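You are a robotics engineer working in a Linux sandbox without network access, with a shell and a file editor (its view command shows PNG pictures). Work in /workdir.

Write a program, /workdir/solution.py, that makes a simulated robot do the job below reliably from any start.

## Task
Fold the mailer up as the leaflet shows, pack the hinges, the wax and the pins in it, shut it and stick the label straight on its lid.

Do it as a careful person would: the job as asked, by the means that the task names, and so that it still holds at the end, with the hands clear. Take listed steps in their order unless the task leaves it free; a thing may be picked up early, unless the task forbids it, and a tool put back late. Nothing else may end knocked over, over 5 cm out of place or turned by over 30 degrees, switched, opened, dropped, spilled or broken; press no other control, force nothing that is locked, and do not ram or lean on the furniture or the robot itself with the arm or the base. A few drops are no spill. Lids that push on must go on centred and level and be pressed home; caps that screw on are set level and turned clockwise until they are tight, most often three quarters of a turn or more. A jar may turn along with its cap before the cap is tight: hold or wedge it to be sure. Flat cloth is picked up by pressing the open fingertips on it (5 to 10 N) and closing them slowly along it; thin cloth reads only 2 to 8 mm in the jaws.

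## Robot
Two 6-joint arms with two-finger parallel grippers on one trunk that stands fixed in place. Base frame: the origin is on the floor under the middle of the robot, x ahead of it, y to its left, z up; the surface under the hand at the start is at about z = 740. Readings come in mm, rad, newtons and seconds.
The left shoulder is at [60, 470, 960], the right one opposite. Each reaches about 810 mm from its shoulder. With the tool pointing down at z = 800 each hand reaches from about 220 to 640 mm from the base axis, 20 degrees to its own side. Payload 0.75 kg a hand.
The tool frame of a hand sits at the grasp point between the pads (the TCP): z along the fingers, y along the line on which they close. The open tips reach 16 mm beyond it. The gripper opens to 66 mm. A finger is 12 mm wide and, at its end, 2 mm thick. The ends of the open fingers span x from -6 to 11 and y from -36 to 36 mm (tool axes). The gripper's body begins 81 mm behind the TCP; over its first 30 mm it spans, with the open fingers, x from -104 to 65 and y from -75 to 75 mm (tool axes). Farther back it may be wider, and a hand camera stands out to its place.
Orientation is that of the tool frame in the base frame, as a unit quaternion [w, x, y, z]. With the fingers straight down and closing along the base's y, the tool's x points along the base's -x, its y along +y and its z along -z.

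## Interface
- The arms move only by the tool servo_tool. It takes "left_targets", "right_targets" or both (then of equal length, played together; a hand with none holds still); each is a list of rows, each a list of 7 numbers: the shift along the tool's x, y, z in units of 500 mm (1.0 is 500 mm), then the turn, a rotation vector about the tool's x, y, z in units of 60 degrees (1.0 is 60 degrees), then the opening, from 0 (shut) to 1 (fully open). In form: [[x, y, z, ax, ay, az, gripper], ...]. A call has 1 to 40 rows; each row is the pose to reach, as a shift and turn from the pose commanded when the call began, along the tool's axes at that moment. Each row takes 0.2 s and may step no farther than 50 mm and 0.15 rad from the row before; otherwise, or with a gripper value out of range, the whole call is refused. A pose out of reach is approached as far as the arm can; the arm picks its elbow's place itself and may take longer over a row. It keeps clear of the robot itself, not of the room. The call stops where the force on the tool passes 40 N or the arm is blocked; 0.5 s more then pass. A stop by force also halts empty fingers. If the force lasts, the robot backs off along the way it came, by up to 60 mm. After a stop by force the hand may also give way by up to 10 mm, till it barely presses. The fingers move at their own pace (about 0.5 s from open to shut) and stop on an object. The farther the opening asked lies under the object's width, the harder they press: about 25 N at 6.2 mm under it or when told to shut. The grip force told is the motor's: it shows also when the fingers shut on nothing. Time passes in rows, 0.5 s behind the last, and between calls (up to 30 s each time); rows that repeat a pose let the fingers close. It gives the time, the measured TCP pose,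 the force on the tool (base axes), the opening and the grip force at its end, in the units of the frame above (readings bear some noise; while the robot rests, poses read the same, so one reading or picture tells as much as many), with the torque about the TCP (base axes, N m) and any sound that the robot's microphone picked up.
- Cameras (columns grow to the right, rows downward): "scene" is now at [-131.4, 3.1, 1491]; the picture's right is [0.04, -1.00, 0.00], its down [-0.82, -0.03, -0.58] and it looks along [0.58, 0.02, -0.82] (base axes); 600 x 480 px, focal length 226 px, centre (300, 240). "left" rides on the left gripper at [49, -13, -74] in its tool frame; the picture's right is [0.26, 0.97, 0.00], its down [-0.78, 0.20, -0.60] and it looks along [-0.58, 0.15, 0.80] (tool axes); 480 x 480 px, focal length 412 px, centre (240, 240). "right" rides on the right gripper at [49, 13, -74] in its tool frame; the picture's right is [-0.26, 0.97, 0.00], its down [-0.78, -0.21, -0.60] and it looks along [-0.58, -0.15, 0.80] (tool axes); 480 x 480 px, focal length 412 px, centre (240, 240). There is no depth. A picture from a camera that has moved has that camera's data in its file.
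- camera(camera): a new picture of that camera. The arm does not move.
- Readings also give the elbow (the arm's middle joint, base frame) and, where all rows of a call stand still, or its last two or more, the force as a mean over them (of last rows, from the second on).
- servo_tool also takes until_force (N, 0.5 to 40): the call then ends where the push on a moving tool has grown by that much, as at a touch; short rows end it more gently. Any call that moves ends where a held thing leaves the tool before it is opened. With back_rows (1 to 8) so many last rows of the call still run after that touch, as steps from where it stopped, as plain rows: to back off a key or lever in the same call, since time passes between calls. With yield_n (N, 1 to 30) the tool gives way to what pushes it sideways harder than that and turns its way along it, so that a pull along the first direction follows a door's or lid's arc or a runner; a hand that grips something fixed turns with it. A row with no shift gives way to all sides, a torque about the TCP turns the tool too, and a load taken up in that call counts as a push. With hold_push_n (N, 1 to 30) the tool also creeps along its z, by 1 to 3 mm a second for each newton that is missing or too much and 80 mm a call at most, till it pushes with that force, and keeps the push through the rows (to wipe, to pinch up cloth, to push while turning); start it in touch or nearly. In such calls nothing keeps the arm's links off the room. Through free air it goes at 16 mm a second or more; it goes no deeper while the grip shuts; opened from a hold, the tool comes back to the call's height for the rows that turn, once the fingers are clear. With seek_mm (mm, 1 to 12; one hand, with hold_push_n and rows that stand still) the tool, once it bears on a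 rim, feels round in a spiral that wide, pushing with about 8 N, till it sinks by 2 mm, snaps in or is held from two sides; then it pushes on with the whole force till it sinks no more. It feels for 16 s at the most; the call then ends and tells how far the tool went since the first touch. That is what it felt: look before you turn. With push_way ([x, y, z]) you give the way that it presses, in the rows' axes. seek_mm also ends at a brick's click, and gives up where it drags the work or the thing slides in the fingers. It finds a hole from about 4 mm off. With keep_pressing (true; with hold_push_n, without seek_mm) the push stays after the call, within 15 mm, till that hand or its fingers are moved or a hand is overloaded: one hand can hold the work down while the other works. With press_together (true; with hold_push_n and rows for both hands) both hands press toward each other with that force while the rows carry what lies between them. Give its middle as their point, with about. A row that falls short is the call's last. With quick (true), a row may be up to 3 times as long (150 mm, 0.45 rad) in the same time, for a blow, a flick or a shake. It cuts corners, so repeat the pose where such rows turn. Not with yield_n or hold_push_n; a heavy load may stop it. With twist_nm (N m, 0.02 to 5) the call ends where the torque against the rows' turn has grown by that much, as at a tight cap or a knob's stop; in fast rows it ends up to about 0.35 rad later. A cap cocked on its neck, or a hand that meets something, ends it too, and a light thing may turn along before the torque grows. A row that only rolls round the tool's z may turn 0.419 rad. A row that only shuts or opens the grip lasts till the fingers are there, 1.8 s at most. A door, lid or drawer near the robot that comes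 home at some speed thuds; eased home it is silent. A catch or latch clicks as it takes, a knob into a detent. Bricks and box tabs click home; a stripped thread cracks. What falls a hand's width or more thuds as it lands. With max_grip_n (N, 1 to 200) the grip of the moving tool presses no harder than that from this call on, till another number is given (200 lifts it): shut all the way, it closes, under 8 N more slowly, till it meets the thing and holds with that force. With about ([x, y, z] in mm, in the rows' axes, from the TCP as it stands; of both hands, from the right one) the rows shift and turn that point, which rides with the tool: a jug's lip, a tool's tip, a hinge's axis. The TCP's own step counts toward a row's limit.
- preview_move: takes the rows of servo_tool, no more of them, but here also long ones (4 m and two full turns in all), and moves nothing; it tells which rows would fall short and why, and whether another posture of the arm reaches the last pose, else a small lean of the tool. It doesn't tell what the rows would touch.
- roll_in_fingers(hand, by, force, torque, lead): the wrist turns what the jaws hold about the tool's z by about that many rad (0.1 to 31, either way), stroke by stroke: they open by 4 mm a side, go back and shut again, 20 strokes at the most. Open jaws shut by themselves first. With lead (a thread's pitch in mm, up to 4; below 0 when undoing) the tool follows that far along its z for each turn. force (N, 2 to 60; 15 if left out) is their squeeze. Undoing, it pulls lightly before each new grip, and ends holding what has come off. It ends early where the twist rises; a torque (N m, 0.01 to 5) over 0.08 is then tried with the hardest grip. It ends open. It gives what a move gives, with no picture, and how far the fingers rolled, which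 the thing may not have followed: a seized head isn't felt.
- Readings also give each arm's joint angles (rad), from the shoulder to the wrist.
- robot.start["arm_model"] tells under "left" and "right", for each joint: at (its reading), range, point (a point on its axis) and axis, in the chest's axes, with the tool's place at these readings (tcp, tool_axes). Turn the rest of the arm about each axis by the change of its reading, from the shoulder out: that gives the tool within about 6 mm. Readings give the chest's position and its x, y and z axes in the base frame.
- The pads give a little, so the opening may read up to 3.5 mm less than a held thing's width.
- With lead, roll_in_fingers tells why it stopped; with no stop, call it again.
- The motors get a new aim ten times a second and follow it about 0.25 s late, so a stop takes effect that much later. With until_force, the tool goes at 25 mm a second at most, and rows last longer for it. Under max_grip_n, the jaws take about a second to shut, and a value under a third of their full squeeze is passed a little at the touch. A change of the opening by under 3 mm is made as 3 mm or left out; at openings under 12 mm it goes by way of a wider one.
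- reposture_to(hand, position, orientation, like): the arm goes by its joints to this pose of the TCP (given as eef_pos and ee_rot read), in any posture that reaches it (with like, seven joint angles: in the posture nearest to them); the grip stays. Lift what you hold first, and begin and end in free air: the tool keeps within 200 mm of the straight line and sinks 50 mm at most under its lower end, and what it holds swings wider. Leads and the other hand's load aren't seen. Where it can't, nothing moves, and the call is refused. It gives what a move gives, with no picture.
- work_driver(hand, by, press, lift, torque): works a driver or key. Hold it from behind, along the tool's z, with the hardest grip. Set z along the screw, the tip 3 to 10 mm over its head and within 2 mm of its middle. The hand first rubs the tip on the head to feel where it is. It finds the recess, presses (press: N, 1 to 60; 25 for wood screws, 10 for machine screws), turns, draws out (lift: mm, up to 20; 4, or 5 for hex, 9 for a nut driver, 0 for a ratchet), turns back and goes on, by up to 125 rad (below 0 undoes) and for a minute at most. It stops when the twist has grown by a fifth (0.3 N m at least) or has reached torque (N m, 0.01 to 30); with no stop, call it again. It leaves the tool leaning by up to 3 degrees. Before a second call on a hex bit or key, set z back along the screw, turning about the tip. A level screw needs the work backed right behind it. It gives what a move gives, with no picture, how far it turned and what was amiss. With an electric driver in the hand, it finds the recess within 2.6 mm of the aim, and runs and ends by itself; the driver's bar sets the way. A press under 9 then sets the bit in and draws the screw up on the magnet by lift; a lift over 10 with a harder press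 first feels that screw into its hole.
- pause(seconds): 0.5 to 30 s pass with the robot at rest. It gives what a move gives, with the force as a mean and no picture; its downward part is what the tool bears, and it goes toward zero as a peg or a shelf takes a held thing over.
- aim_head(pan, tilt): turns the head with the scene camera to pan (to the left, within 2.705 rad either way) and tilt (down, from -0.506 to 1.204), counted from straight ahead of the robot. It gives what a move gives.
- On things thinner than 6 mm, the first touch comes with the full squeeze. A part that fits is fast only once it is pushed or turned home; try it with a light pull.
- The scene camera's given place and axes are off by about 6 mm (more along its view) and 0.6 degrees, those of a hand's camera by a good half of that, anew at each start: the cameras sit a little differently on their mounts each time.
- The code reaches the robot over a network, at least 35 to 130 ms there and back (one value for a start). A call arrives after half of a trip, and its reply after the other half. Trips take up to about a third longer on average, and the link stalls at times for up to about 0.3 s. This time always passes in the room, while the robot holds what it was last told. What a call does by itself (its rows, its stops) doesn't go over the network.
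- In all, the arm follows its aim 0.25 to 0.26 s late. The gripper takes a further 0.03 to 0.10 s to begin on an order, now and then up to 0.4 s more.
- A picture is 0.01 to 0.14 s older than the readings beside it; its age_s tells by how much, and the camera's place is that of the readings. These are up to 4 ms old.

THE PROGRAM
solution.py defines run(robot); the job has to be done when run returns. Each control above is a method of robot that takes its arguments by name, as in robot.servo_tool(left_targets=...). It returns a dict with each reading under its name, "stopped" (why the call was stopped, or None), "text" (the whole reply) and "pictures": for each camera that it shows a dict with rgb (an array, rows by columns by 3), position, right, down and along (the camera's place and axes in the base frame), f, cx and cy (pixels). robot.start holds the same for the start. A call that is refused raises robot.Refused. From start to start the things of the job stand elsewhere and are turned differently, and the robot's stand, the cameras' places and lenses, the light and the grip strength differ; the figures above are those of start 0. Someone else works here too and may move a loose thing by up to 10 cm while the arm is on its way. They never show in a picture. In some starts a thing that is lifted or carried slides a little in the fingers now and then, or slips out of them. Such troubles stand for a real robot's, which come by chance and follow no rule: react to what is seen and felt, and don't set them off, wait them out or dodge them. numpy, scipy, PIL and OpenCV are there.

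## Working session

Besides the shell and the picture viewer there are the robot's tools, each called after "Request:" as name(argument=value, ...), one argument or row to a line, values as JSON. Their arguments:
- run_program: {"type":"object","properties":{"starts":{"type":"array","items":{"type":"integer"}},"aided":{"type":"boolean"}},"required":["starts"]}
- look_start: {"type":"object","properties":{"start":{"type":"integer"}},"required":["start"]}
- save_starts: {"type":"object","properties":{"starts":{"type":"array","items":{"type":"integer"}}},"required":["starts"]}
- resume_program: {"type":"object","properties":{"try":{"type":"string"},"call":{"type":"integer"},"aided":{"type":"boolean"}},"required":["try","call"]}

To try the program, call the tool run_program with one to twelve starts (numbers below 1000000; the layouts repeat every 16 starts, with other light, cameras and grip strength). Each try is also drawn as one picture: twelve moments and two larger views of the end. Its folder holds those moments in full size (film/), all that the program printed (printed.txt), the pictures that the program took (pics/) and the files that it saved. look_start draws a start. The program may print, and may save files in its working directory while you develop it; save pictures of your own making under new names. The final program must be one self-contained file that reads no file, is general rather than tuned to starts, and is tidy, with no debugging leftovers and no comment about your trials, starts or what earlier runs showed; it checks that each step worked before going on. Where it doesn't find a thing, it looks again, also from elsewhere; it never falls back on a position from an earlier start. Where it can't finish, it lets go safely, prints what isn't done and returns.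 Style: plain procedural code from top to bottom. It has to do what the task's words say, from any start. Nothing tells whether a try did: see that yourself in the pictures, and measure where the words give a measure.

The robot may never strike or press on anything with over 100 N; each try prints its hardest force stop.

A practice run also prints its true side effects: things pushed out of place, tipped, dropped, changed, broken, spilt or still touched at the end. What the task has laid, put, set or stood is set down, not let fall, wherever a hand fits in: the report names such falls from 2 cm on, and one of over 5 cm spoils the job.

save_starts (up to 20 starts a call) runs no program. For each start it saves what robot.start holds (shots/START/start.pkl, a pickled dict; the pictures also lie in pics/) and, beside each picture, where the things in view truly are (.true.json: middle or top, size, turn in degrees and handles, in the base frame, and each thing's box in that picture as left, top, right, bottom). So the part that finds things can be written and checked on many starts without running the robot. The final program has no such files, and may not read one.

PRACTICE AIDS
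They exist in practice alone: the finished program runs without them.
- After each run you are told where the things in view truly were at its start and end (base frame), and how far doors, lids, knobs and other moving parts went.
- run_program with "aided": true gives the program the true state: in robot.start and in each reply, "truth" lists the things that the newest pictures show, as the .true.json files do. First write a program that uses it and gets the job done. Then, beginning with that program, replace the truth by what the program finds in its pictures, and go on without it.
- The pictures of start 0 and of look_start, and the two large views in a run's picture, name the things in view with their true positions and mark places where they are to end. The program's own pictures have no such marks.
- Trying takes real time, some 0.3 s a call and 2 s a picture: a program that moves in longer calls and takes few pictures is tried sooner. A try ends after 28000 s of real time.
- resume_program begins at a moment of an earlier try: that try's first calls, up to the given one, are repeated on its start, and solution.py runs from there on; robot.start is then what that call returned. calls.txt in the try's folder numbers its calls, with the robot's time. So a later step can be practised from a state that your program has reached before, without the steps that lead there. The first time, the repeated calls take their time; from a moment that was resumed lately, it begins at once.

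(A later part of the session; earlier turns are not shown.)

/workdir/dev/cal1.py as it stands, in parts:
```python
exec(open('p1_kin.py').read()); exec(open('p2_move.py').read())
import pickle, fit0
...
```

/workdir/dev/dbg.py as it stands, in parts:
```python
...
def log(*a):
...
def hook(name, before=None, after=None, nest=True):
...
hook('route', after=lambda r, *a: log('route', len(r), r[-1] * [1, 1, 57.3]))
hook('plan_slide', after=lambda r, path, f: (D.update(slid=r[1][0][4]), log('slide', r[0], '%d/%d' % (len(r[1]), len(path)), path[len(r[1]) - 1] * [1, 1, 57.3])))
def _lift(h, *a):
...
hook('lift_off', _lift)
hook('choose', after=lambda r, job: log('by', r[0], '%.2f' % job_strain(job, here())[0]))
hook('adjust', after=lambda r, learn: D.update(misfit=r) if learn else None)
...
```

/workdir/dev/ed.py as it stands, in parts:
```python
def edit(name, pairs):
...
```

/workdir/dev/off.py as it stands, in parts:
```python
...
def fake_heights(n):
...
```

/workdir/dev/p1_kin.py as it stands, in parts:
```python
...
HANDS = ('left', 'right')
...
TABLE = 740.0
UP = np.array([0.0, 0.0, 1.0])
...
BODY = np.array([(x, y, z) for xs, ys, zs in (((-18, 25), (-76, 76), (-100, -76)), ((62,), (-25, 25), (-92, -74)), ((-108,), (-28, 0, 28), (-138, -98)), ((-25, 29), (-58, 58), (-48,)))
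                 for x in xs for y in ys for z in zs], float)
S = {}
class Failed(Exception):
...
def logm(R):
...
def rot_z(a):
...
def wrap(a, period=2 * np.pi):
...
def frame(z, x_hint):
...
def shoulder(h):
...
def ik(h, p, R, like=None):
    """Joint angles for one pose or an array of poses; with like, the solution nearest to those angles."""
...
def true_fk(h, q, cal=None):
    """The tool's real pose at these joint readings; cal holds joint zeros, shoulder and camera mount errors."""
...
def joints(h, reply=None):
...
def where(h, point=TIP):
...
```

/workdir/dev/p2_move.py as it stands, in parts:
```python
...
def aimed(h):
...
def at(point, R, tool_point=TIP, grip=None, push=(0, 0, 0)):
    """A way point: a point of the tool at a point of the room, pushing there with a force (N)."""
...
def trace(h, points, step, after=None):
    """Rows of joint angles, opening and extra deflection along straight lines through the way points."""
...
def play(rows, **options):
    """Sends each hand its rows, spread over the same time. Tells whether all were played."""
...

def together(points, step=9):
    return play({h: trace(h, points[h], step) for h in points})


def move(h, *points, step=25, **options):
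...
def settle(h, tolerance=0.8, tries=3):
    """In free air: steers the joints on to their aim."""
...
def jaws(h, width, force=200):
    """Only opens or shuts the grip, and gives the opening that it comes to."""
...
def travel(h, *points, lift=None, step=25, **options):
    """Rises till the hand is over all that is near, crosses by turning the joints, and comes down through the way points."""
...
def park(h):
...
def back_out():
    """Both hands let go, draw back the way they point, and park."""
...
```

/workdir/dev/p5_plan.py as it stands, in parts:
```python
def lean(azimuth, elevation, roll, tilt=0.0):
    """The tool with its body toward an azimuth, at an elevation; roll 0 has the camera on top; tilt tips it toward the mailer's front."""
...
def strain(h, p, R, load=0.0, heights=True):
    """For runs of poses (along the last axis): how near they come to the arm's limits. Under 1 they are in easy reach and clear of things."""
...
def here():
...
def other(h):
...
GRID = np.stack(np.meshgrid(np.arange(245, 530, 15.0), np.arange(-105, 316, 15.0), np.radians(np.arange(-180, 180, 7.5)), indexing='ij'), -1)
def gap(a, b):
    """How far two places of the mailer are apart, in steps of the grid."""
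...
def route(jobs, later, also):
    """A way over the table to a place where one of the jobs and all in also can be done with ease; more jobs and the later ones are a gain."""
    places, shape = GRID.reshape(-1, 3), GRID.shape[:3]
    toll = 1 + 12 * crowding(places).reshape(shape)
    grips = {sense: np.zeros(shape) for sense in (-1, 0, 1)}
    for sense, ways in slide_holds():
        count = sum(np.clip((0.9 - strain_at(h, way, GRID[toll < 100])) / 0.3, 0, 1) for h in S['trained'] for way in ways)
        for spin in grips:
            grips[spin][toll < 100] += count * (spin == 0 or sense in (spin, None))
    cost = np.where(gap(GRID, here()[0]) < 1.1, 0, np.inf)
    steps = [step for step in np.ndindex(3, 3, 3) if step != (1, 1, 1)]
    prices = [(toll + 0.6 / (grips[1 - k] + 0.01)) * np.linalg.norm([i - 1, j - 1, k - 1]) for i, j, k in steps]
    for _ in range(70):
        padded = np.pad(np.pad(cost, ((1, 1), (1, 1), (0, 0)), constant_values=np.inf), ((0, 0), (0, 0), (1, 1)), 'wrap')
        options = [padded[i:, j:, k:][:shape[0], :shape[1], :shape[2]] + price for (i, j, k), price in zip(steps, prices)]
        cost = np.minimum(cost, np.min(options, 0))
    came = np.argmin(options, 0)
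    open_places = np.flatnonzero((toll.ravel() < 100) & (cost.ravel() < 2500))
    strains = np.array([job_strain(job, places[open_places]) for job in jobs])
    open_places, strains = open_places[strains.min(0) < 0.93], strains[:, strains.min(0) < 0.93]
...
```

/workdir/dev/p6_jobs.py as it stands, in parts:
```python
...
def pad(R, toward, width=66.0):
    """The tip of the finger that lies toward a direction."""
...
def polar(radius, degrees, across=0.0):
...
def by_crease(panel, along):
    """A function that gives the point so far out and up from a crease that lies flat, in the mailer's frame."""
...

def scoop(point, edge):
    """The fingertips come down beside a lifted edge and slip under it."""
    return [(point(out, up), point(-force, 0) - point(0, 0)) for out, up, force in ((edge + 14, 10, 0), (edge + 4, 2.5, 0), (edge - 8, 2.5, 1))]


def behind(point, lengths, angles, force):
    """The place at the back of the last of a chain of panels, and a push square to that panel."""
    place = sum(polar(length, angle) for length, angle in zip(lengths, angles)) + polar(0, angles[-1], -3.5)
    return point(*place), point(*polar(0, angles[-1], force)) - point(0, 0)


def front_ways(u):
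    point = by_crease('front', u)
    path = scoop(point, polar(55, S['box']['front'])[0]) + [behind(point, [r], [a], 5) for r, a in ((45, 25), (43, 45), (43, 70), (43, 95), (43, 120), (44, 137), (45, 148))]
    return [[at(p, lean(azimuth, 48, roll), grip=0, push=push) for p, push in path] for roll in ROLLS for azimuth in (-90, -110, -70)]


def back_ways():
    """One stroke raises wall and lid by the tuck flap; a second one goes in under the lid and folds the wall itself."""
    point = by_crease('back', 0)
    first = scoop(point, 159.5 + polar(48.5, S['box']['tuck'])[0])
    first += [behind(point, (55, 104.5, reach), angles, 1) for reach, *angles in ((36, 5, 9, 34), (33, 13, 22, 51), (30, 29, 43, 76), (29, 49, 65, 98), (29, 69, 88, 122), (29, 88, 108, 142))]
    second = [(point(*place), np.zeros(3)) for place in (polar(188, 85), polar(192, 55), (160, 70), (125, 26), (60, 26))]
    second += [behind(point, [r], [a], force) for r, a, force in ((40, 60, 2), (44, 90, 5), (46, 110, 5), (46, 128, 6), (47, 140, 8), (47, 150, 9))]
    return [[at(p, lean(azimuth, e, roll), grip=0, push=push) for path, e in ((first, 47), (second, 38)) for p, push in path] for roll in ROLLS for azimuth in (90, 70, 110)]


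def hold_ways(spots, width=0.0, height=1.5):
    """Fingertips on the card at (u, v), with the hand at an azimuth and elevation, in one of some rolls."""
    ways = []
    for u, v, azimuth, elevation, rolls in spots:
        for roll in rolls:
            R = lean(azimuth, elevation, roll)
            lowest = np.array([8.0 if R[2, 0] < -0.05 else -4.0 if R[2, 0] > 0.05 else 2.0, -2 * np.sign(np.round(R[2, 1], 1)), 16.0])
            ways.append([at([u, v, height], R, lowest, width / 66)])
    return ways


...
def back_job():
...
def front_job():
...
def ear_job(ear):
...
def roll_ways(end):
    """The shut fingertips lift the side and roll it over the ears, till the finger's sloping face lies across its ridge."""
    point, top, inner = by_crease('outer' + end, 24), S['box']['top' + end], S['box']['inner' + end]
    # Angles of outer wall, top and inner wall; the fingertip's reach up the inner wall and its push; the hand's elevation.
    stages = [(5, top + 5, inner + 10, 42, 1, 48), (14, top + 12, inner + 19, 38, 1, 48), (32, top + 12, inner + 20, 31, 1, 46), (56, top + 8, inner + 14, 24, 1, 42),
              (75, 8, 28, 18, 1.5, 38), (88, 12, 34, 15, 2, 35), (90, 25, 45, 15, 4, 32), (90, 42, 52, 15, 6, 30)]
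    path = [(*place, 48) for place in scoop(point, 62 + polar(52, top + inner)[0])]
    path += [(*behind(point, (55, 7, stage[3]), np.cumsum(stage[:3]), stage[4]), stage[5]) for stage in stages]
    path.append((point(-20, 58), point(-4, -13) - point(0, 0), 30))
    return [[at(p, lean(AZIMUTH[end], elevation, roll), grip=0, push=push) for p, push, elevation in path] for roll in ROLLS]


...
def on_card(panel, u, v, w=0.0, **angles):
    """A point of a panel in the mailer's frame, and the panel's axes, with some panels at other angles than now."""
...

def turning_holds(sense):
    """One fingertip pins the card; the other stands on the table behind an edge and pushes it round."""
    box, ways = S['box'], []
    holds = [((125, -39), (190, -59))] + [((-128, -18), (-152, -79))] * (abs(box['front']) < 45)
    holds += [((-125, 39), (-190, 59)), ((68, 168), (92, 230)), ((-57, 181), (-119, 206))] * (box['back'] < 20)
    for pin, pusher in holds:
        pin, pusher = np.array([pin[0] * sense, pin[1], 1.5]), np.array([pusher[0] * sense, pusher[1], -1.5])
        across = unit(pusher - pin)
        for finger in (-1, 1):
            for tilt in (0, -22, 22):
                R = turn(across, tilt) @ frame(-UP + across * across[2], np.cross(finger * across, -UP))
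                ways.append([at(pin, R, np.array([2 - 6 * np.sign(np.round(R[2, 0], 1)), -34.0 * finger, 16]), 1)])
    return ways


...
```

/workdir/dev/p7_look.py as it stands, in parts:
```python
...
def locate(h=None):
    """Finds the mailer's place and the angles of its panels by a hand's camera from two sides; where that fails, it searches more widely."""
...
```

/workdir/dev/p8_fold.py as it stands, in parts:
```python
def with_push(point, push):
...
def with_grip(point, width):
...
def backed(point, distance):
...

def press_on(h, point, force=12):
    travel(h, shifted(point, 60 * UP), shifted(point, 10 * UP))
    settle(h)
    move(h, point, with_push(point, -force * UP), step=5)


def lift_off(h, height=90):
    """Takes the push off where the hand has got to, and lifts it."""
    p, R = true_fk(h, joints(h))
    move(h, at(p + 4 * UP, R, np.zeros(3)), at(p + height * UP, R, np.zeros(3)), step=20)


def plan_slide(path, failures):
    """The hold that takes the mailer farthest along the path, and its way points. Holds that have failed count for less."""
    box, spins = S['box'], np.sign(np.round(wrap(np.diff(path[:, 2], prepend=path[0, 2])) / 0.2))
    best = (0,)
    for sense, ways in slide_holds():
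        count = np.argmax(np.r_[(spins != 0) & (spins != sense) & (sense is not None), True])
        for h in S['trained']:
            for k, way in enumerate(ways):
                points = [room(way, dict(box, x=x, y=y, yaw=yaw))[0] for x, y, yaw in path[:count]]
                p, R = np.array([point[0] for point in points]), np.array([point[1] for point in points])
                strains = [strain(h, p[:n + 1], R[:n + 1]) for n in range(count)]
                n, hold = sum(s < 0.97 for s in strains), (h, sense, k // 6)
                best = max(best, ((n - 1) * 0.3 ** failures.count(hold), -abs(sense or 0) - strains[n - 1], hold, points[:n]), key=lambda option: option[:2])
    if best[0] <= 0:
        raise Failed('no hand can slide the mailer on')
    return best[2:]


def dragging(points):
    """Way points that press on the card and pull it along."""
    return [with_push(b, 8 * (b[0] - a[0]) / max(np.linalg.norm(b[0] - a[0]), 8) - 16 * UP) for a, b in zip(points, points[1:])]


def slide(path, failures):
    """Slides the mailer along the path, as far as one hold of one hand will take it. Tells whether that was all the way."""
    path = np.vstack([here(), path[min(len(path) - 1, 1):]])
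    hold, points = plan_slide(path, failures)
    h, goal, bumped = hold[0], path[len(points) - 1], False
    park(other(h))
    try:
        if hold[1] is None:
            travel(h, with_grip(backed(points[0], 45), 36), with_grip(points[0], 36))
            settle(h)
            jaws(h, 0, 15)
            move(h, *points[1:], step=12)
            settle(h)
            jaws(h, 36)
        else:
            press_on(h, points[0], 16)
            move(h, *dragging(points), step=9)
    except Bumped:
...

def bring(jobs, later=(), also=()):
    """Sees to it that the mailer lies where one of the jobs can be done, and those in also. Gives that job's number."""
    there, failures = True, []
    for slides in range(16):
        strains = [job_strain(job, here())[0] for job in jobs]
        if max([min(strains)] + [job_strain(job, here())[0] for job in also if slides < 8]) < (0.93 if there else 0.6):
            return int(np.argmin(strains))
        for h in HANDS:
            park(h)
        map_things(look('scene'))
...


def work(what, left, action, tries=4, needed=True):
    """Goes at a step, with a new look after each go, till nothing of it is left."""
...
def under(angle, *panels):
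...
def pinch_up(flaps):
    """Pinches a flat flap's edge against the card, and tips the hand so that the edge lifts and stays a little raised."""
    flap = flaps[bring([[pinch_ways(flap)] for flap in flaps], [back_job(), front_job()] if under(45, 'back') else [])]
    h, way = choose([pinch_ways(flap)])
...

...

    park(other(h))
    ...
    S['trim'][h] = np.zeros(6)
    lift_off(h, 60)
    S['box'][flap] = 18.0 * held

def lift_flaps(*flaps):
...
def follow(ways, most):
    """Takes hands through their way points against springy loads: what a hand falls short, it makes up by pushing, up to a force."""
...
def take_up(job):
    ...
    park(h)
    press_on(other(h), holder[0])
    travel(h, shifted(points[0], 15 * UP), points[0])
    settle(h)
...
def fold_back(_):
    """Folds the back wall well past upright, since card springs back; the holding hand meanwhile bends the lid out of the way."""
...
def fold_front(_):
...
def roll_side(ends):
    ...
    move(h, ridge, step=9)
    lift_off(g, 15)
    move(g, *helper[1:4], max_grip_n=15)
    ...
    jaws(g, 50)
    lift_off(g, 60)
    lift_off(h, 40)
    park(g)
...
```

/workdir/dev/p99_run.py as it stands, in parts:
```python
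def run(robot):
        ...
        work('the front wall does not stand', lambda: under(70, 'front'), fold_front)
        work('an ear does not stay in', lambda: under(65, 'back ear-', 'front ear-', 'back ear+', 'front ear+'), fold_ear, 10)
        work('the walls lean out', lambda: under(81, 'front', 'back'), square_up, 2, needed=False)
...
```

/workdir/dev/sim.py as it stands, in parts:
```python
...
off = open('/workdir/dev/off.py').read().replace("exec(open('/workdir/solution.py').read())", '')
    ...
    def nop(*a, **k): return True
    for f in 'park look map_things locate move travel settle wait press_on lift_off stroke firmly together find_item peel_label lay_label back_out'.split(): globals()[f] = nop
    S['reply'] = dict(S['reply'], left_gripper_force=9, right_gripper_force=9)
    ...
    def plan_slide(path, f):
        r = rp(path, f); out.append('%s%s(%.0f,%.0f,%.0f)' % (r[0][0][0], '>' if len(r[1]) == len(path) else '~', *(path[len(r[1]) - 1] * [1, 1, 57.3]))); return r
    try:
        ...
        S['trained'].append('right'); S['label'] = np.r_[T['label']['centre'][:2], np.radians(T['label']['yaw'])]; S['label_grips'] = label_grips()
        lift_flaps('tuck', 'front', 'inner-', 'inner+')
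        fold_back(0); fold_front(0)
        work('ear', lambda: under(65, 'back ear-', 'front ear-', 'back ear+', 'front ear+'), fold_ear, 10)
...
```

```bash
cd /workdir/dev; cat > e1.py <<'EOF'
from ed import edit
edit('p6_jobs.py', [(("def scoop(", "def behind("), '''def scoop(point, edge, depth):
    """The fingertip comes down beside a lifted edge and slips under it."""
    return [(point(out, up), point(-force, 0) - point(0, 0)) for out, up, force in ((edge + 14, 10, 0), (edge + 4, 3, 0), (edge - depth, 3, 0.7))]


def by_lower_finger(place, push, R, width):
    return at(place, R, pad(R, -UP, width), width / 66, push)


'''),
(("def front_ways(", "def hold_ways("), '''def front_ways(u):
    point, (edge, height) = by_crease('front', u), polar(55, S['box']['front'])
    path = scoop(point, edge, np.clip(0.8 * height - 2, 7, 16))
    path += [behind(point, [r], [a], 4) for r, a in ((40, 34), (41, 50), (43, 70), (43, 95), (43, 120), (44, 137), (45, 148))]
    return [[by_lower_finger(*stage, lean(azimuth, 46, roll), 44) for stage in path] for roll in ROLLS for azimuth in (-90, -110, -70)]


def back_ways():
    """One stroke raises wall and lid by the tuck flap; a second one goes in under the lid and folds the wall itself."""
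    point, (edge, height) = by_crease('back', 0), sum(map(polar, (55, 104.5, 48.5), np.cumsum([S['box'][k] for k in ('back', 'lid', 'tuck')])))
    first = scoop(point, edge, np.clip(0.8 * height - 2, 7, 22))
    first += [behind(point, (55, 104.5, reach), angles, 1) for reach, *angles in ((35, 5, 9, 34), (32, 13, 22, 51), (29, 29, 43, 76), (28, 49, 65, 98), (28, 69, 88, 122), (28, 88, 108, 142))]
    round_lid = [(point(*place), np.zeros(3)) for place in (polar(188, 85), polar(192, 55), (160, 70), (125, 26), (60, 26))]
    second = round_lid[3:] + [behind(point, [r], [a], force) for r, a, force in ((40, 60, 2), (44, 90, 5), (46, 110, 5), (46, 128, 6), (47, 140, 8), (47, 150, 9))]
    return [[by_lower_finger(*stage, lean(azimuth, elevation, roll), width) for path, elevation, width in ((first, 45, 44), (round_lid[:3], 38, 44), (second, 38, 0)) for stage in path]
            for roll in ROLLS for azimuth in (90, 70, 110)]


'''),
("scoop(point, 62 + polar(52, top + inner)[0])", "scoop(point, 62 + polar(52, top + inner)[0], 8)"),
(("def turning_holds(", None), '''def flap_grips(panel, u, v, pitches):
    """The jaws round the free edge of a standing panel."""
    grips = []
    for pitch in pitches:
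        for finger in (1, -1):
            p, M = on_card(panel, u, v)
            z = -M @ [np.sin(np.radians(pitch)), np.sign(v) * np.cos(np.radians(pitch)), 0]
            grips.append(at(p, frame(z, np.cross(finger * M[:, 2], z)), grip=0))
    return grips


def pin_points(h, pin, places):
    """For the mailer at each place: the shut fingertips on a point of its card, with the hand leaning toward its shoulder."""
    tips = np.c_[places[:, :2], np.full(len(places), TABLE + 3)] + rot_z(places[:, 2]) @ [*pin, 0]
    R, tip = rot_z(np.arctan2(*(shoulder(h) - tips).T[1::-1])) @ lean(0, 70, 0), np.array([-4.0, 0, 16])
    return tips - R @ tip, R, 0, np.zeros(3), tip


def slide_holds(places):
    """The holds by which the mailer can be moved as it now is: their kind, each hand's way points at the places, and the strain there."""
    box, holds = S['box'], []
    if box['back'] < 20:
        pins = [(u * sign, v) for sign in (-1, 1) for u, v in [(122, -28), (118, 78), (108, 172)] + [(118, -78)] * (box['front'] < 6)]
        points = {(h, pin): pin_points(h, pin, places) for h in HANDS for pin in pins}
        strains = {key: strain(key[0], p[:, None], R[:, None]) for key, (p, R, *_) in points.items()}
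        for a in [('left', pin) for pin in pins]:
            for b in [('right', pin) for pin in pins if np.hypot(*np.subtract(pin, a[1])) > 195]:
                crossed = (110 - (points[a][0] - points[b][0])[:, 1]) / 100 + 0.9
                holds.append(('pins', {'left': points[a], 'right': points[b]}, np.max([strains[a], strains[b], crossed], 0)))
    if box['back'] < 20 or box['lid'] > 80:
        kind, ways = 'fingers', sum(hold_ways([(0, 0, -90, 85, (0, 90, 180, -90))], 66, 55 if box['lid'] > 80 else 1.5), [])
    else:
        kind, ways = 'jaws', [grip for u in (-32, 32) for grip in flap_grips('front', u, -90, (0, -25, 25))] * (box['front'] > 60 and box['lid'] < -10)
        ways += flap_grips('tuck', 0, 240, (0, -30, 30)) * (box['back'] + box['lid'] + box['tuck'] > 35 and not any(map(in_mailer, S['items'].values())))
    for p, R, *rest in ways:
        M = rot_z(places[:, 2])
        points = (np.c_[places[:, :2], np.full(len(places), TABLE + 1.5)] + M @ p, M @ R, *rest)
        holds += [(kind, {h: points}, strain(h, points[0][:, None], points[1][:, None])) for h in S['trained']]
    return holds
''')])
edit('p5_plan.py', [(("    grips = {sense:", "    cost = np.where"), '''    grips = {spin: np.zeros(shape) for spin in (False, True)}
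    for kind, _, strains in slide_holds(GRID[toll < 100]):
        for spin in grips:
            grips[spin][toll < 100] += np.clip((0.9 - strains) / 0.3, 0, 1) * (kind != 'fingers' or not spin)
'''), ("grips[1 - k]", "grips[k != 1]")])
edit('p8_fold.py', [(("def plan_slide(", "def bring("), '''def plan_slide(path, failures):
    """The hold that takes the mailer farthest along the path, and each hand's way points. Holds that have failed count for less."""
    best, turned = (0,), np.abs(wrap(path[:, 2] - path[0, 2])) > 0.15
    for number, (kind, hands, strains) in enumerate(slide_holds(path)):
        jumps = np.max([np.abs(np.diff(ik(h, p, R), axis=0, prepend=ik(h, p[:1], R[:1]))).max(1) for h, (p, R, *_) in hands.items()], 0)
        n = np.argmax(np.r_[(strains > 0.99) | (jumps > 2) | (turned & (kind == 'fingers')), True])
        ways = {h: [(p[k], R[k], *rest) for k in range(n)] for h, (p, R, *rest) in hands.items()}
        best = max(best, ((n - 1) * 0.3 ** failures.count(number), -strains[:n].max(initial=0) - (kind == 'fingers'), number, kind, ways), key=lambda option: option[:2])
    if best[0] <= 0:
        raise Failed('no hand can slide the mailer on')
    return best[2:]


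def drag(ways):
    """Fingertips press on the card and pull it along."""
    for h in HANDS:
        press_on(h, ways[h][0]) if h in ways else park(h)
    pulls = {h: [with_push(b, 5.5 * (b[0] - a[0]) / max(np.linalg.norm(b[0] - a[0]), 8) - 12 * UP) for a, b in zip(way, way[1:])] for h, way in ways.items()}
    count = len(next(iter(pulls.values())))
    for k in range(0, count - 1, 4):
        together({h: pull[k:min(k + 4, count - 1)] for h, pull in pulls.items()})
    follow({h: pull[-1:] for h, pull in pulls.items()}, 5)


def carry_along(h, points):
    """The jaws take a standing panel by its edge and draw the mailer along."""
    park(other(h))
    travel(h, with_grip(backed(points[0], 45), 44), with_grip(points[0], 44))
    settle(h)
    jaws(h, 0, 15)
    move(h, *points[1:], step=12)
    settle(h)
    jaws(h, 44)
    move(h, with_grip(backed(points[-1], 40), 44))


def slide(path, failures):
    """Slides the mailer along the path, as far as one hold will take it. Tells whether that was all the way."""
    path = np.vstack([here(), path[min(len(path) - 1, 1):]])
    number, kind, ways = plan_slide(path, failures)
    (h, points), bumped = next(iter(ways.items())), False
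    try:
        carry_along(h, points) if kind == 'jaws' else drag(ways)
    except Bumped:
        bumped = True
    p, R = true_fk(h, joints(h))
    reached = np.argmin([np.linalg.norm(p - p1) + 100 * np.linalg.norm(logm(R.T @ R1)) for p1, R1, *_ in points]) if bumped else len(points) - 1
    S['box'].update(zip(('x', 'y', 'yaw'), path[reached]))
    back_out() if bumped else lift_off(*ways)
    locate()
    if gap(here()[0], path[len(points) - 1]) > 0.6 * gap(path[0], path[len(points) - 1]):
        failures.append(number)
    return len(points) == len(path)


'''),
(("def lift_off(", "def plan_slide"), '''def lift_off(*hands, height=90):
    """Takes the push off where the hands have got to, and lifts them."""
    poses = {h: true_fk(h, joints(h)) for h in hands}
    together({h: [at(p + lift * UP, R, np.zeros(3)) for lift in (4, height)] for h, (p, R) in poses.items()}, 20)


'''),
("lift_off(h, 60)", "lift_off(h, height=60)"), ("lift_off(g, 15)", "lift_off(g, height=15)"), ("lift_off(g, 60)", "lift_off(g, height=60)"), ("lift_off(h, 40)", "lift_off(h, height=40)"),
("def press_on(h, point, force=12):", "def press_on(h, point, force=12):"),
("    press_on(other(h), holder[0])\n", "    press_on(other(h), holder[0], 15)\n"),
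("[back_job(), front_job()] if under(45, 'back') else [])]", "[back_job(), front_job()] if under(45, 'back') else [ear_job('back ear' + end) for end in '-+'])]"),
])
edit('p2_move.py', [("def together(points, step=9):\n    return play({h: trace(h, points[h], step) for h in points})", '''def together(points, step=9):
    return play({h: trace(h, points[h], step) for h in points})''')])
edit('p99_run.py', [("        lift_flaps('tuck', 'front', 'inner-', 'inner+')\n", "        lift_flaps('tuck', 'front')\n"),
("        work('an ear does", "        lift_flaps('inner-', 'inner+')\n        work('an ear does")])
edit('dbg.py', [(("hook('plan_slide'", "hook('choose'"), '''def _plan(r, path, f):
    n = len(next(iter(r[2].values()))); log('slide', r[1], r[0], *[h[0] for h in r[2]], '%d/%d' % (n, len(path)), path[n - 1] * [1, 1, 57.3])
hook('plan_slide', after=_plan)
hook('drag', after=lambda r, ways: log('  end', *[x for h in ways for x in (np.round(where(h, ways[h][0][4]) - aimed(h)[0] - aimed(h)[1] @ ways[h][0][4]), np.round(S['push'][h]), np.round(S['reply'][h + '_force']))]))
''')])
edit('sim.py', [("stroke firmly together", "stroke follow together"), ("out.append('%s%s(%.0f,%.0f,%.0f)' % (r[0][0][0], '>' if len(r[1]) == len(path) else '~', *(path[len(r[1]) - 1] * [1, 1, 57.3])))", "n = len(next(iter(r[2].values()))); out.append('%s%s(%.0f,%.0f,%.0f)' % (r[1][0], '>' if n == len(path) else '~', *(path[n - 1] * [1, 1, 57.3])))"),
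("lift_flaps('tuck', 'front', 'inner-', 'inner+')\n        fold_back(0); fold_front(0)", "lift_flaps('tuck', 'front')\n        fold_back(0); S['box'].update({'tuck': 20., 'back ear-': -18., 'back ear+': -18.}); fold_front(0); lift_flaps('inner-', 'inner+')")])
EOF
python e1.py; sh mk.sh; cat > j2.py <<'EOF'
exec(open('/workdir/dev/off.py').read())
from scipy.optimize import nnls
fake_heights(7); S['box'].update(front=22., back=84., lid=-30., tuck=20.)
def parts(pt):
    p, R, g = pt[:3]; w = 33 * (g or 0); B = BODY
    tips = np.array([(x, s * (w + 2), 16) for x in (-6, 11) for s in (-1, 1)])
    return [p + X @ R.T for X in (np.vstack([tips, B[-4:]]), np.vstack([B[:8], B[-4:]]), np.vstack([B[8:12], B[:8] * [1, .3, 1]]), np.vstack([B[12:18], B[:8] * [1, .3, 1]]), np.array([(x, y, z) for x in (-30, 30) for y in (-30, 30) for z in (-100, -220)]))]
def dist(A, B):
    M = np.vstack([np.c_[A.T, -B.T], 1e3 * np.r_[np.ones(len(A)), np.zeros(len(B))], 1e3 * np.r_[np.zeros(len(A)), np.ones(len(B))]])
    return nnls(M, [0, 0, 0, 1e3, 1e3], maxiter=2000)[1]
def apart(a, b): return min(dist(A, B) for A in parts(a) for B in parts(b))
for job in front_job():
    print([[round(min(apart(pt, hold[0]) for pt in way[-3:])) for hold in job[1]] for way in job[0]])
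job = back_job()
print([[(round(min(apart(pt, hold[0]) for pt in way)), round(apart(way[-1], hold[1]))) for hold in job[1]] for way in job[0]])
EOF
python j2.py; (python sim.py 7 0 2 8 > s1.txt 2>&1 &  python sim.py 9 13 4 10 > s2.txt 2>&1; wait); cat s1.txt s2.txt
```

```text
[[0, 0], [0, 0], [20, 27], [39, 33], [16, 19], [47, 30]]
[[39, 33], [47, 30], [16, 19], [0, 0], [20, 27], [0, 0]]
[[(47, 22), (47, 22), (44, 18), (44, 18), (44, 18), (44, 18)], [(45, 14), (45, 15), (41, 12), (41, 12), (45, 18), (45, 18)], [(44, 15), (44, 14), (45, 18), (45, 18), (40, 12), (40, 12)], [(47, 22), (47, 22), (44, 18), (44, 18), (44, 18), (44, 18)], [(44, 14), (44, 15), (40, 12), (40, 12), (45, 18), (45, 18)], [(45, 15), (45, 14), (45, 18), (45, 18), (41, 12), (41, 12)]]
7 8s 1 v517/435 pinL7 f>(305,255,-105) pinL9 FAILED no hand can slide the mailer on
0 42s 11 v938/287 pinL9 f>(365,-15,0) pinL8 f~(365,30,-8) f>(365,75,-8) bacL5 froR6 j>(380,30,-105) pinR5 j>(365,15,-83) pinL7 earL7 j>(380,15,83) earL3 earL5 j~(395,60,-173) j>(350,45,-105) earL2 squL0 rolL7 j~(380,-45,105) rolL8 j>(395,150,150) pack winR8 winR8 j>(380,15,38) tucR7 tucR5 preR3 lab7 <moL4
2 13s 4 v824/73 f>(350,-15,-83) v594 f>(425,225,-90) pinL6 f>(350,225,-83) pinL8 f~(395,120,-75) FAILED no hand can slide the mailer on
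8 2s 2 v856/0 f~(455,180,-53) f~(455,165,-45) FAILED no hand can slide the mailer on
9 6s 2 v967/95 f>(380,30,38) v376 pinL7 f>(410,195,30) pinL8 FAILED no hand can slide the mailer on
13 6s 2 v929/144 f>(320,300,-68) pinL9 f~(320,255,-75) FAILED no hand can slide the mailer on
4 41s 12 v605/378 f>(365,-45,-8) pinR5 f>(365,30,0) pinL9 f>(380,90,8) bacL7 froR7 j>(380,15,53) pinR3 j>(425,30,120) pinL3 j>(350,60,-105) earL3 earL2 j~(395,60,128) j>(380,60,83) earL6 earL6 squL0 j>(395,225,90) rolR6 j>(350,-15,90) rolL4 j>(395,150,150) pack winR8 winR8 j>(380,15,45) tucR5 tucR6 preR3 lab5 <moL5
10 10s 4 v978/9 f>(410,45,60) v341 f>(455,90,53) pinL7 f>(455,255,45) pinL9 f~(455,240,38) FAILED no hand can slide the mailer on
```

```bash
cd /workdir; ls; ls dev; wc -l dev/p*.py dev/dbg.py
```

```text
all_scene.png
dev
dev_bak1
m.png
m2.png
pics
runs
shots
solution.py
start0
base0.py
c1.py
c2.py
c3.pkl
c3.py
c4.py
c5.py
c6.py
c7.py
c8.py
c9.py
cal1.py
cals.pkl
clr.py
crop.py
dbg.py
e1.py
ed.py
err0.py
err1.py
err2.py
f1.py
f2.py
f3.py
f4.py
f5.py
f6.py
f7.py
fit0.py
fits.pkl
geo.py
hd.sh
i1.py
i2.py
i3.py
i4.py
i5.py
j1.py
j2.py
kin.py
lg.sh
mark_123.pkl
mk.sh
mont.py
off.py
old_p3.txt
p1_kin.py
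p2_move.py
p3_model.py
p4_see.py
p5_plan.py
p6_jobs.py
p7_look.py
p8_fold.py
p91_label.py
p99_run.py
p9_pack.py
s1.txt
s2.txt
sim.py
stiff.py
t0.py
t1.py
top.py
v1.py
v2.py
v3.py
v4.py
v5.py
v6.py
v7.py
v8.py
why.py
   145 dev/p1_kin.py
   193 dev/p2_move.py
    75 dev/p3_model.py
   275 dev/p4_see.py
   123 dev/p5_plan.py
   260 dev/p6_jobs.py
   113 dev/p7_look.py
   353 dev/p8_fold.py
   218 dev/p91_label.py
    34 dev/p99_run.py
   132 dev/p9_pack.py
   130 dev/dbg.py
  2051 total
```

```bash
cd /workdir; cat dev/p0*.py 2>/dev/null; cat dev/p1_kin.py dev/p2_move.py
```

```text
import numpy as np
import cv2
from scipy.ndimage import map_coordinates
from scipy.optimize import least_squares
from scipy.spatial import cKDTree
from scipy.spatial.transform import Rotation as Rot

HANDS = ('left', 'right')
SIDE = {'left': 1, 'right': -1}
TABLE = 740.0
UP = np.array([0.0, 0.0, 1.0])
DOWN = np.diag([-1.0, 1.0, -1.0])
JOINTS = [0, 1, 3, 4, 5, 6]
STIFFNESS = np.array([50.0, 265.0, 227.0, 14.0, 40.0, 10.0])
LAG = np.radians([0.14, 0.75, 0.44, 0.18, 0.18, 0.16])
TIP = np.array([2.0, 0.0, 16.0])
BODY = np.array([(x, y, z) for xs, ys, zs in (((-18, 25), (-76, 76), (-100, -76)), ((62,), (-25, 25), (-92, -74)), ((-108,), (-28, 0, 28), (-138, -98)), ((-25, 29), (-58, 58), (-48,)))
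                 for x in xs for y in ys for z in zs], float)
S = {}


class Failed(Exception):
    pass


class Bumped(Exception):
    pass


def unit(v):
    v = np.asarray(v, float)
    return v / np.linalg.norm(v)


def expm(v):
    return cv2.Rodrigues(np.asarray(v, float))[0]


def logm(R):
    return Rot.from_matrix(R).as_rotvec()


def turn(axis, degrees):
    return expm(unit(axis) * np.radians(degrees))


def rot_y(a):
    c, s, R = np.cos(a), np.sin(a), np.zeros(np.shape(a) + (3, 3))
    R[..., 1, 1], R[..., 0, 0], R[..., 2, 2], R[..., 0, 2], R[..., 2, 0] = 1, c, c, s, -s
    return R


def rot_z(a):
    c, s, R = np.cos(a), np.sin(a), np.zeros(np.shape(a) + (3, 3))
    R[..., 2, 2], R[..., 0, 0], R[..., 1, 1], R[..., 1, 0], R[..., 0, 1] = 1, c, c, s, -s
    return R


def wrap(a, period=2 * np.pi):
    return (a + period / 2) % period - period / 2


def frame(z, x_hint):
    z = unit(z)
    x = unit(np.asarray(x_hint, float) - z * np.dot(x_hint, z))
    return np.array([x, np.cross(z, x), z]).T


def shoulder(h):
    return np.array([60.0, 470.0 * SIDE[h], 960.0])


def fk(h, q):
    s = -SIDE[h]
    upper = rot_z(s * q[0]) @ rot_y(q[1])
    fore = upper @ rot_y(q[2])
    R = fore @ rot_z(s * q[3]) @ rot_y(q[4]) @ rot_z(s * q[5])
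    return shoulder(h) + upper @ [59.55, 0, 300] + 300 * fore[:, 2] + 200 * R[:, 2], R


def ik(h, p, R, like=None):
    """Joint angles for one pose or an array of poses; with like, the solution nearest to those angles."""
    s = -SIDE[h]
    x, y, z = np.moveaxis(p - 200 * R[..., 2] - shoulder(h), -1, 0)
    upper, crank = np.hypot(59.55, 300), np.arctan2(59.55, 300)
    bend = np.arccos(np.clip((x * x + y * y + z * z - upper ** 2 - 300 ** 2) / (600 * upper), -1, 1))
    waist = np.arctan2(y, x)
    lean = np.arctan2(np.hypot(x, y), z) - np.arctan2(300 * np.sin(bend), upper + 300 * np.cos(bend)) - crank
    W = (rot_z(waist) @ rot_y(lean + bend + crank)).swapaxes(-1, -2) @ R
    a, b, c = np.arctan2(W[..., 1, 2], W[..., 0, 2]), np.arccos(np.clip(W[..., 2, 2], -1, 1)), np.arctan2(W[..., 2, 1], -W[..., 2, 0])
    q = np.stack([s * waist, lean, bend + crank, s * a, b, s * c], -1)
    if like is None:
        return q
    both = [q, q * [1, 1, 1, 1, -1, 1] + [0, 0, 0, np.pi, 0, np.pi]]
    return min((like + wrap(x - like) for x in both), key=lambda x: np.abs(x - like).sum())


def true_fk(h, q, cal=None):
    """The tool's real pose at these joint readings; cal holds joint zeros, shoulder and camera mount errors."""
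    cal = S['cal'][h] if cal is None else cal
    p, R = fk(h, q + cal[:6])
    B = expm(cal[9:12])
    return B @ (p - shoulder(h)) + shoulder(h) + cal[6:9], B @ R


def true_ik(h, p, R, like=None):
    cal = S['cal'][h]
    B = expm(cal[9:12])
    near = None if like is None else like + cal[:6]
    return ik(h, B.T @ (p - shoulder(h) - cal[6:9]) + shoulder(h), B.T @ R, near) - cal[:6]


def read_pose(reply, h):
    w, x, y, z = reply[h + '_ee_rot']
    return np.array(reply[h + '_eef_pos'], float), Rot.from_quat([x, y, z, w]).as_matrix()


def joints(h, reply=None):
    reply = S['reply'] if reply is None else reply
    return ik(h, *read_pose(reply, h), np.array(reply[h + '_joint angles'])[JOINTS])


def where(h, point=TIP):
    p, R = true_fk(h, joints(h))
    return p + R @ point


def sag(q):
    """How far the arm's own weight bends its joints."""
    elbow, forearm = 0.06 * np.cos(q[1]) + 0.3 * np.sin(q[1]), 0.3 * np.sin(q[1] + q[2])
    return np.array([0.04, 1.25 + 15 * elbow + 3 * forearm, 0.87 + 3 * forearm, 0, 0, 0]) / STIFFNESS


def jacobian(h, q, point=np.zeros(3)):
    """How a point of the tool moves (mm) and the tool turns for each joint's radian."""
    s = -SIDE[h]
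    upper = rot_z(s * q[0]) @ rot_y(q[1])
    fore = upper @ rot_y(q[2])
    rolled = fore @ rot_z(s * q[3])
    p, R = fk(h, q)
    elbow, wrist = shoulder(h) + upper @ [59.55, 0, 300], p - 200 * R[:, 2]
    axes = np.array([s * UP, upper[:, 1], upper[:, 1], s * fore[:, 2], rolled[:, 1], s * R[:, 2]])
    pivots = np.array([shoulder(h), shoulder(h), elbow, wrist, wrist, wrist])
    return np.vstack([np.cross(axes, p + R @ point - pivots).T, axes.T])


def begin(robot):
    S.update(robot=robot, reply=robot.start, cal={'scene': np.zeros(6)}, places=[], clicks=0, unsure=set(), trained=[], items={},
             green={name: np.array([-0.18, -0.1]) for name in PRIOR}, warmth={name: [] for name in PRIOR},
             dice=np.random.default_rng(1), sent={}, aim={}, grip={}, push={}, way={}, trim={}, bent={}, mount={})
    for h in HANDS:
        p, R = read_pose(robot.start, h)
        pic = robot.start['pictures'][h]
        S['cal'][h] = np.zeros(18)
        S['grip'][h], S['way'][h], S['trim'][h] = 1.0, np.zeros(6), np.zeros(6)
        S['mount'][h] = (R.T @ (pic['position'] - p), R.T @ pic_axes(pic))
        take_stock(h)


def take_stock(h):
    """At the start and after a stop, a hand's command is known only roughly, from where the hand is."""
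    S['aim'][h], S['push'][h], S['bent'][h] = joints(h), np.zeros(3), np.zeros(6)
    S['sent'][h] = fk(h, S['aim'][h] - 0.75 * sag(S['aim'][h]))
    S['unsure'].add(h)


def set_anew(h):
    """In free air: gives the robot a command that is known exactly."""
    q = S['aim'][h] - sag(S['aim'][h])
    p, R = S['sent'][h] = fk(h, q)
    call('reposture_to', hand=h, position=p.tolist(), orientation=np.roll(Rot.from_matrix(R).as_quat(), 1).tolist(), like=np.insert(q, 2, 0).tolist())
    S['unsure'].remove(h)


def call(tool, **arguments):
    """Uses one of the robot's controls, keeps its readings, and counts the clicks that were heard."""
    S['reply'] = getattr(S['robot'], tool)(**arguments)
    S['clicks'] += S['reply']['text'].count('click')
    return S['reply']


def pic_axes(pic):
    return Rot.from_matrix(np.array([pic['right'], pic['down'], pic['along']]).T).as_matrix()


def aimed(h):
    return true_fk(h, S['aim'][h])


def at(point, R, tool_point=TIP, grip=None, push=(0, 0, 0)):
    """A way point: a point of the tool at a point of the room, pushing there with a force (N)."""
    return np.asarray(point, float) - R @ tool_point, R, grip, np.asarray(push, float), tool_point


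def trace(h, points, step, after=None):
    """Rows of joint angles, opening and extra deflection along straight lines through the way points."""
    q, grip, push = after[:3] if after else (S['aim'][h], S['grip'][h], S['push'][h])
    p, R = true_fk(h, q)
    rows = []
    for p1, R1, grip1, push1, tool_point in points:
        spin = logm(R.T @ R1)
        a, b = p + R @ tool_point, p1 + R1 @ tool_point
        n = int(np.ceil(max(1, np.linalg.norm(b - a) / step, np.linalg.norm(spin) / min(0.11, step / 120), np.linalg.norm(push1 - push) / 4)))
        grip = grip if grip1 is None else grip1
        for t in np.arange(1, n + 1) / n:
            Rt, force = R @ expm(spin * t), push + (push1 - push) * t
            q = true_ik(h, a + (b - a) * t - Rt @ tool_point, Rt, q)
            rows.append((q, grip, force, jacobian(h, q, tool_point)[:3].T @ force / 1000 / STIFFNESS))
        p, R, push = p1, R1, push1
    return rows


def bearable(h, q, way, deflection):
    """The share of a push that can be given without a stop for force, since the joints' friction counts toward that."""
    friction, push = 1000 * np.linalg.lstsq(jacobian(h, q).T, (STIFFNESS * [LAG * way, deflection]).T, rcond=None)[0][:3].T
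    return next((share for share in (1, 0.9, 0.8, 0.7, 0.6) if np.linalg.norm(friction + share * push) < 33), 0.5)


def lead(h, rows):
    """Poses to command for the rows: each joint is led by the lag that its friction causes, and by what its weight and the push bend it."""
    (p0, R0), q0, bent, way, steps = S['sent'][h], S['aim'][h], S['bent'][h], S['way'][h], []
    for (q, grip, force, deflection), (next_q, *_) in zip(rows, rows[1:] + rows[-1:]):
        motion = 3 * (next_q - q0) if force.any() else q - q0
        way = np.clip(way + (motion + 0.3 * (deflection - bent)) / np.radians(0.06), -1, 1)
        p, R = fk(h, q + way * LAG - sag(q) + S['trim'][h] + deflection * bearable(h, q, way, deflection))
        spin = logm(R0.T @ R)
        n = int(max(np.linalg.norm(p - p0) / 48, np.linalg.norm(spin) / 0.145)) + 1
        steps += [(p0 + (p - p0) * t, R0 @ expm(spin * t), min(float(grip), 1)) for t in np.arange(1, n + 1) / n]
        p0, R0, q0, bent = p, R, q, deflection
    S['aim'][h], S['way'][h], S['grip'][h], S['push'][h], S['bent'][h] = q, way, grip, force, bent
    return steps


def play(rows, **options):
    """Sends each hand its rows, spread over the same time. Tells whether all were played."""
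    steps = {h: lead(h, rows[h]) for h in rows}
    count = max(map(len, steps.values()))
    for first in range(0, count, 40):
        targets = {}
        for h in steps:
            (p0, R0), part = S['sent'][h], [steps[h][k * len(steps[h]) // count] for k in range(first, min(first + 40, count))]
            targets[h + '_targets'] = [[*map(float, R0.T @ (p - p0) / 500), *map(float, logm(R0.T @ R) / np.radians(60)), grip] for p, R, grip in part]
            S['sent'][h] = part[-1][:2]
        reply = call('servo_tool', **targets, **options)
        if reply['stopped'] or 'short by' in reply['text']:
            return halted(rows, reply)
    return True


def halted(moving, reply):
    """A hand that lost what it held or fell short can go on; a stop by force is a bump."""
    stop = reply['stopped'] or ''
    for h in HANDS:
        if h in moving or h in stop:
            take_stock(h)
        elif stop:
            S['unsure'].add(h)
    if 'limit' in stop or 'blocked' in stop:
        raise Bumped(stop)
    return False


def together(points, step=9):
    return play({h: trace(h, points[h], step) for h in points})


def move(h, *points, step=25, **options):
    return play({h: trace(h, points, step)}, **options)


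def settle(h, tolerance=0.8, tries=3):
    """In free air: steers the joints on to their aim."""
    goal = S['aim'][h]
    for k in range(tries):
        q = joints(h)
        if np.linalg.norm(fk(h, goal)[0] - fk(h, q)[0]) < tolerance:
            break
        short = np.sign(goal - q) == np.sign(S['way'][h])
        S['trim'][h] = S['trim'][h] + np.clip(goal - q, -0.02, 0.02) * short
        S['aim'][h] = q
        play({h: [(goal, S['grip'][h], np.zeros(3), np.zeros(6))]})
    S['trim'][h] = np.zeros(6)


def jaws(h, width, force=200):
    """Only opens or shuts the grip, and gives the opening that it comes to."""
    S['grip'][h] = width / 66
    return call('servo_tool', **{h + '_targets': [[0, 0, 0, 0, 0, 0, width / 66]]}, max_grip_n=force)[h + '_gripper_width']


def wait(seconds):
    call('pause', seconds=seconds)


def travel(h, *points, lift=None, step=25, **options):
    """Rises till the hand is over all that is near, crosses by turning the joints, and comes down through the way points."""
    height = max(rims(S['box'])[0][:, 2].max() + 25, TABLE + 110)
    lift = lift or (lambda p, R: height - (p + np.vstack([BODY, TIP]) @ R.T)[:, 2].min())

    def lifted(p, R):
        return p + UP * max(lift(p, R), 0), R

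    q0, q1 = true_ik(h, *lifted(*aimed(h)), S['aim'][h]), true_ik(h, *lifted(*points[0][:2]))
    n = int(np.ceil(max(1, np.abs(q1 - q0) @ [14, 12, 10, 8, 8, 7.5] * 0.75, np.abs(q1 - q0).max() * 9)))
    middles = np.linspace(q0, q1, n + 1)
    poses = [true_fk(h, q) for q in middles]
    lifts = np.array([lift(p, R) for p, R in poses])
    lifts = np.maximum((lifts - 12 * np.maximum(np.abs(np.arange(n + 1)[:, None] - np.arange(n + 1)) - 1, 0)).max(1), 0)
    clear = at(poses[0][0] + lifts[0] * UP, poses[0][1], np.zeros(3))
    if h in S['unsure']:
        move(h, clear)
        set_anew(h)
    rows = trace(h, [clear], 30)
    grip = S['grip'][h] if points[0][2] is None else points[0][2]
    rows += [(true_ik(h, p + up * UP, R, q), grip, np.zeros(3), np.zeros(6)) for q, (p, R), up in zip(middles[1:], poses[1:], lifts[1:])]
    return play({h: rows + trace(h, points, step, rows[-1])}, **options)


def park(h):
    home = at([230, 480 * SIDE[h], 1060], DOWN, grip=1)
    if np.linalg.norm(aimed(h)[0] - home[0]) > 25:
        travel(h, home)


def back_out():
    """Both hands let go, draw back the way they point, and park."""
    for h in sorted(HANDS, key=lambda hand: -where(hand)[2]):
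        for _ in range(3):
            try:
                p, R = true_fk(h, joints(h))
                S['trim'][h] = np.zeros(6)
                if p[2] < TABLE + 220:
                    jaws(h, min(S['reply'][h + '_gripper_width'] + 12, 66))
                    move(h, at(p - 3 * R[:, 2], R, np.zeros(3)), at(p - 60 * R[:, 2] + 20 * UP, R, np.zeros(3)), step=12)
                park(h)
                break
            except (Bumped, S['robot'].Refused):
                pass
```

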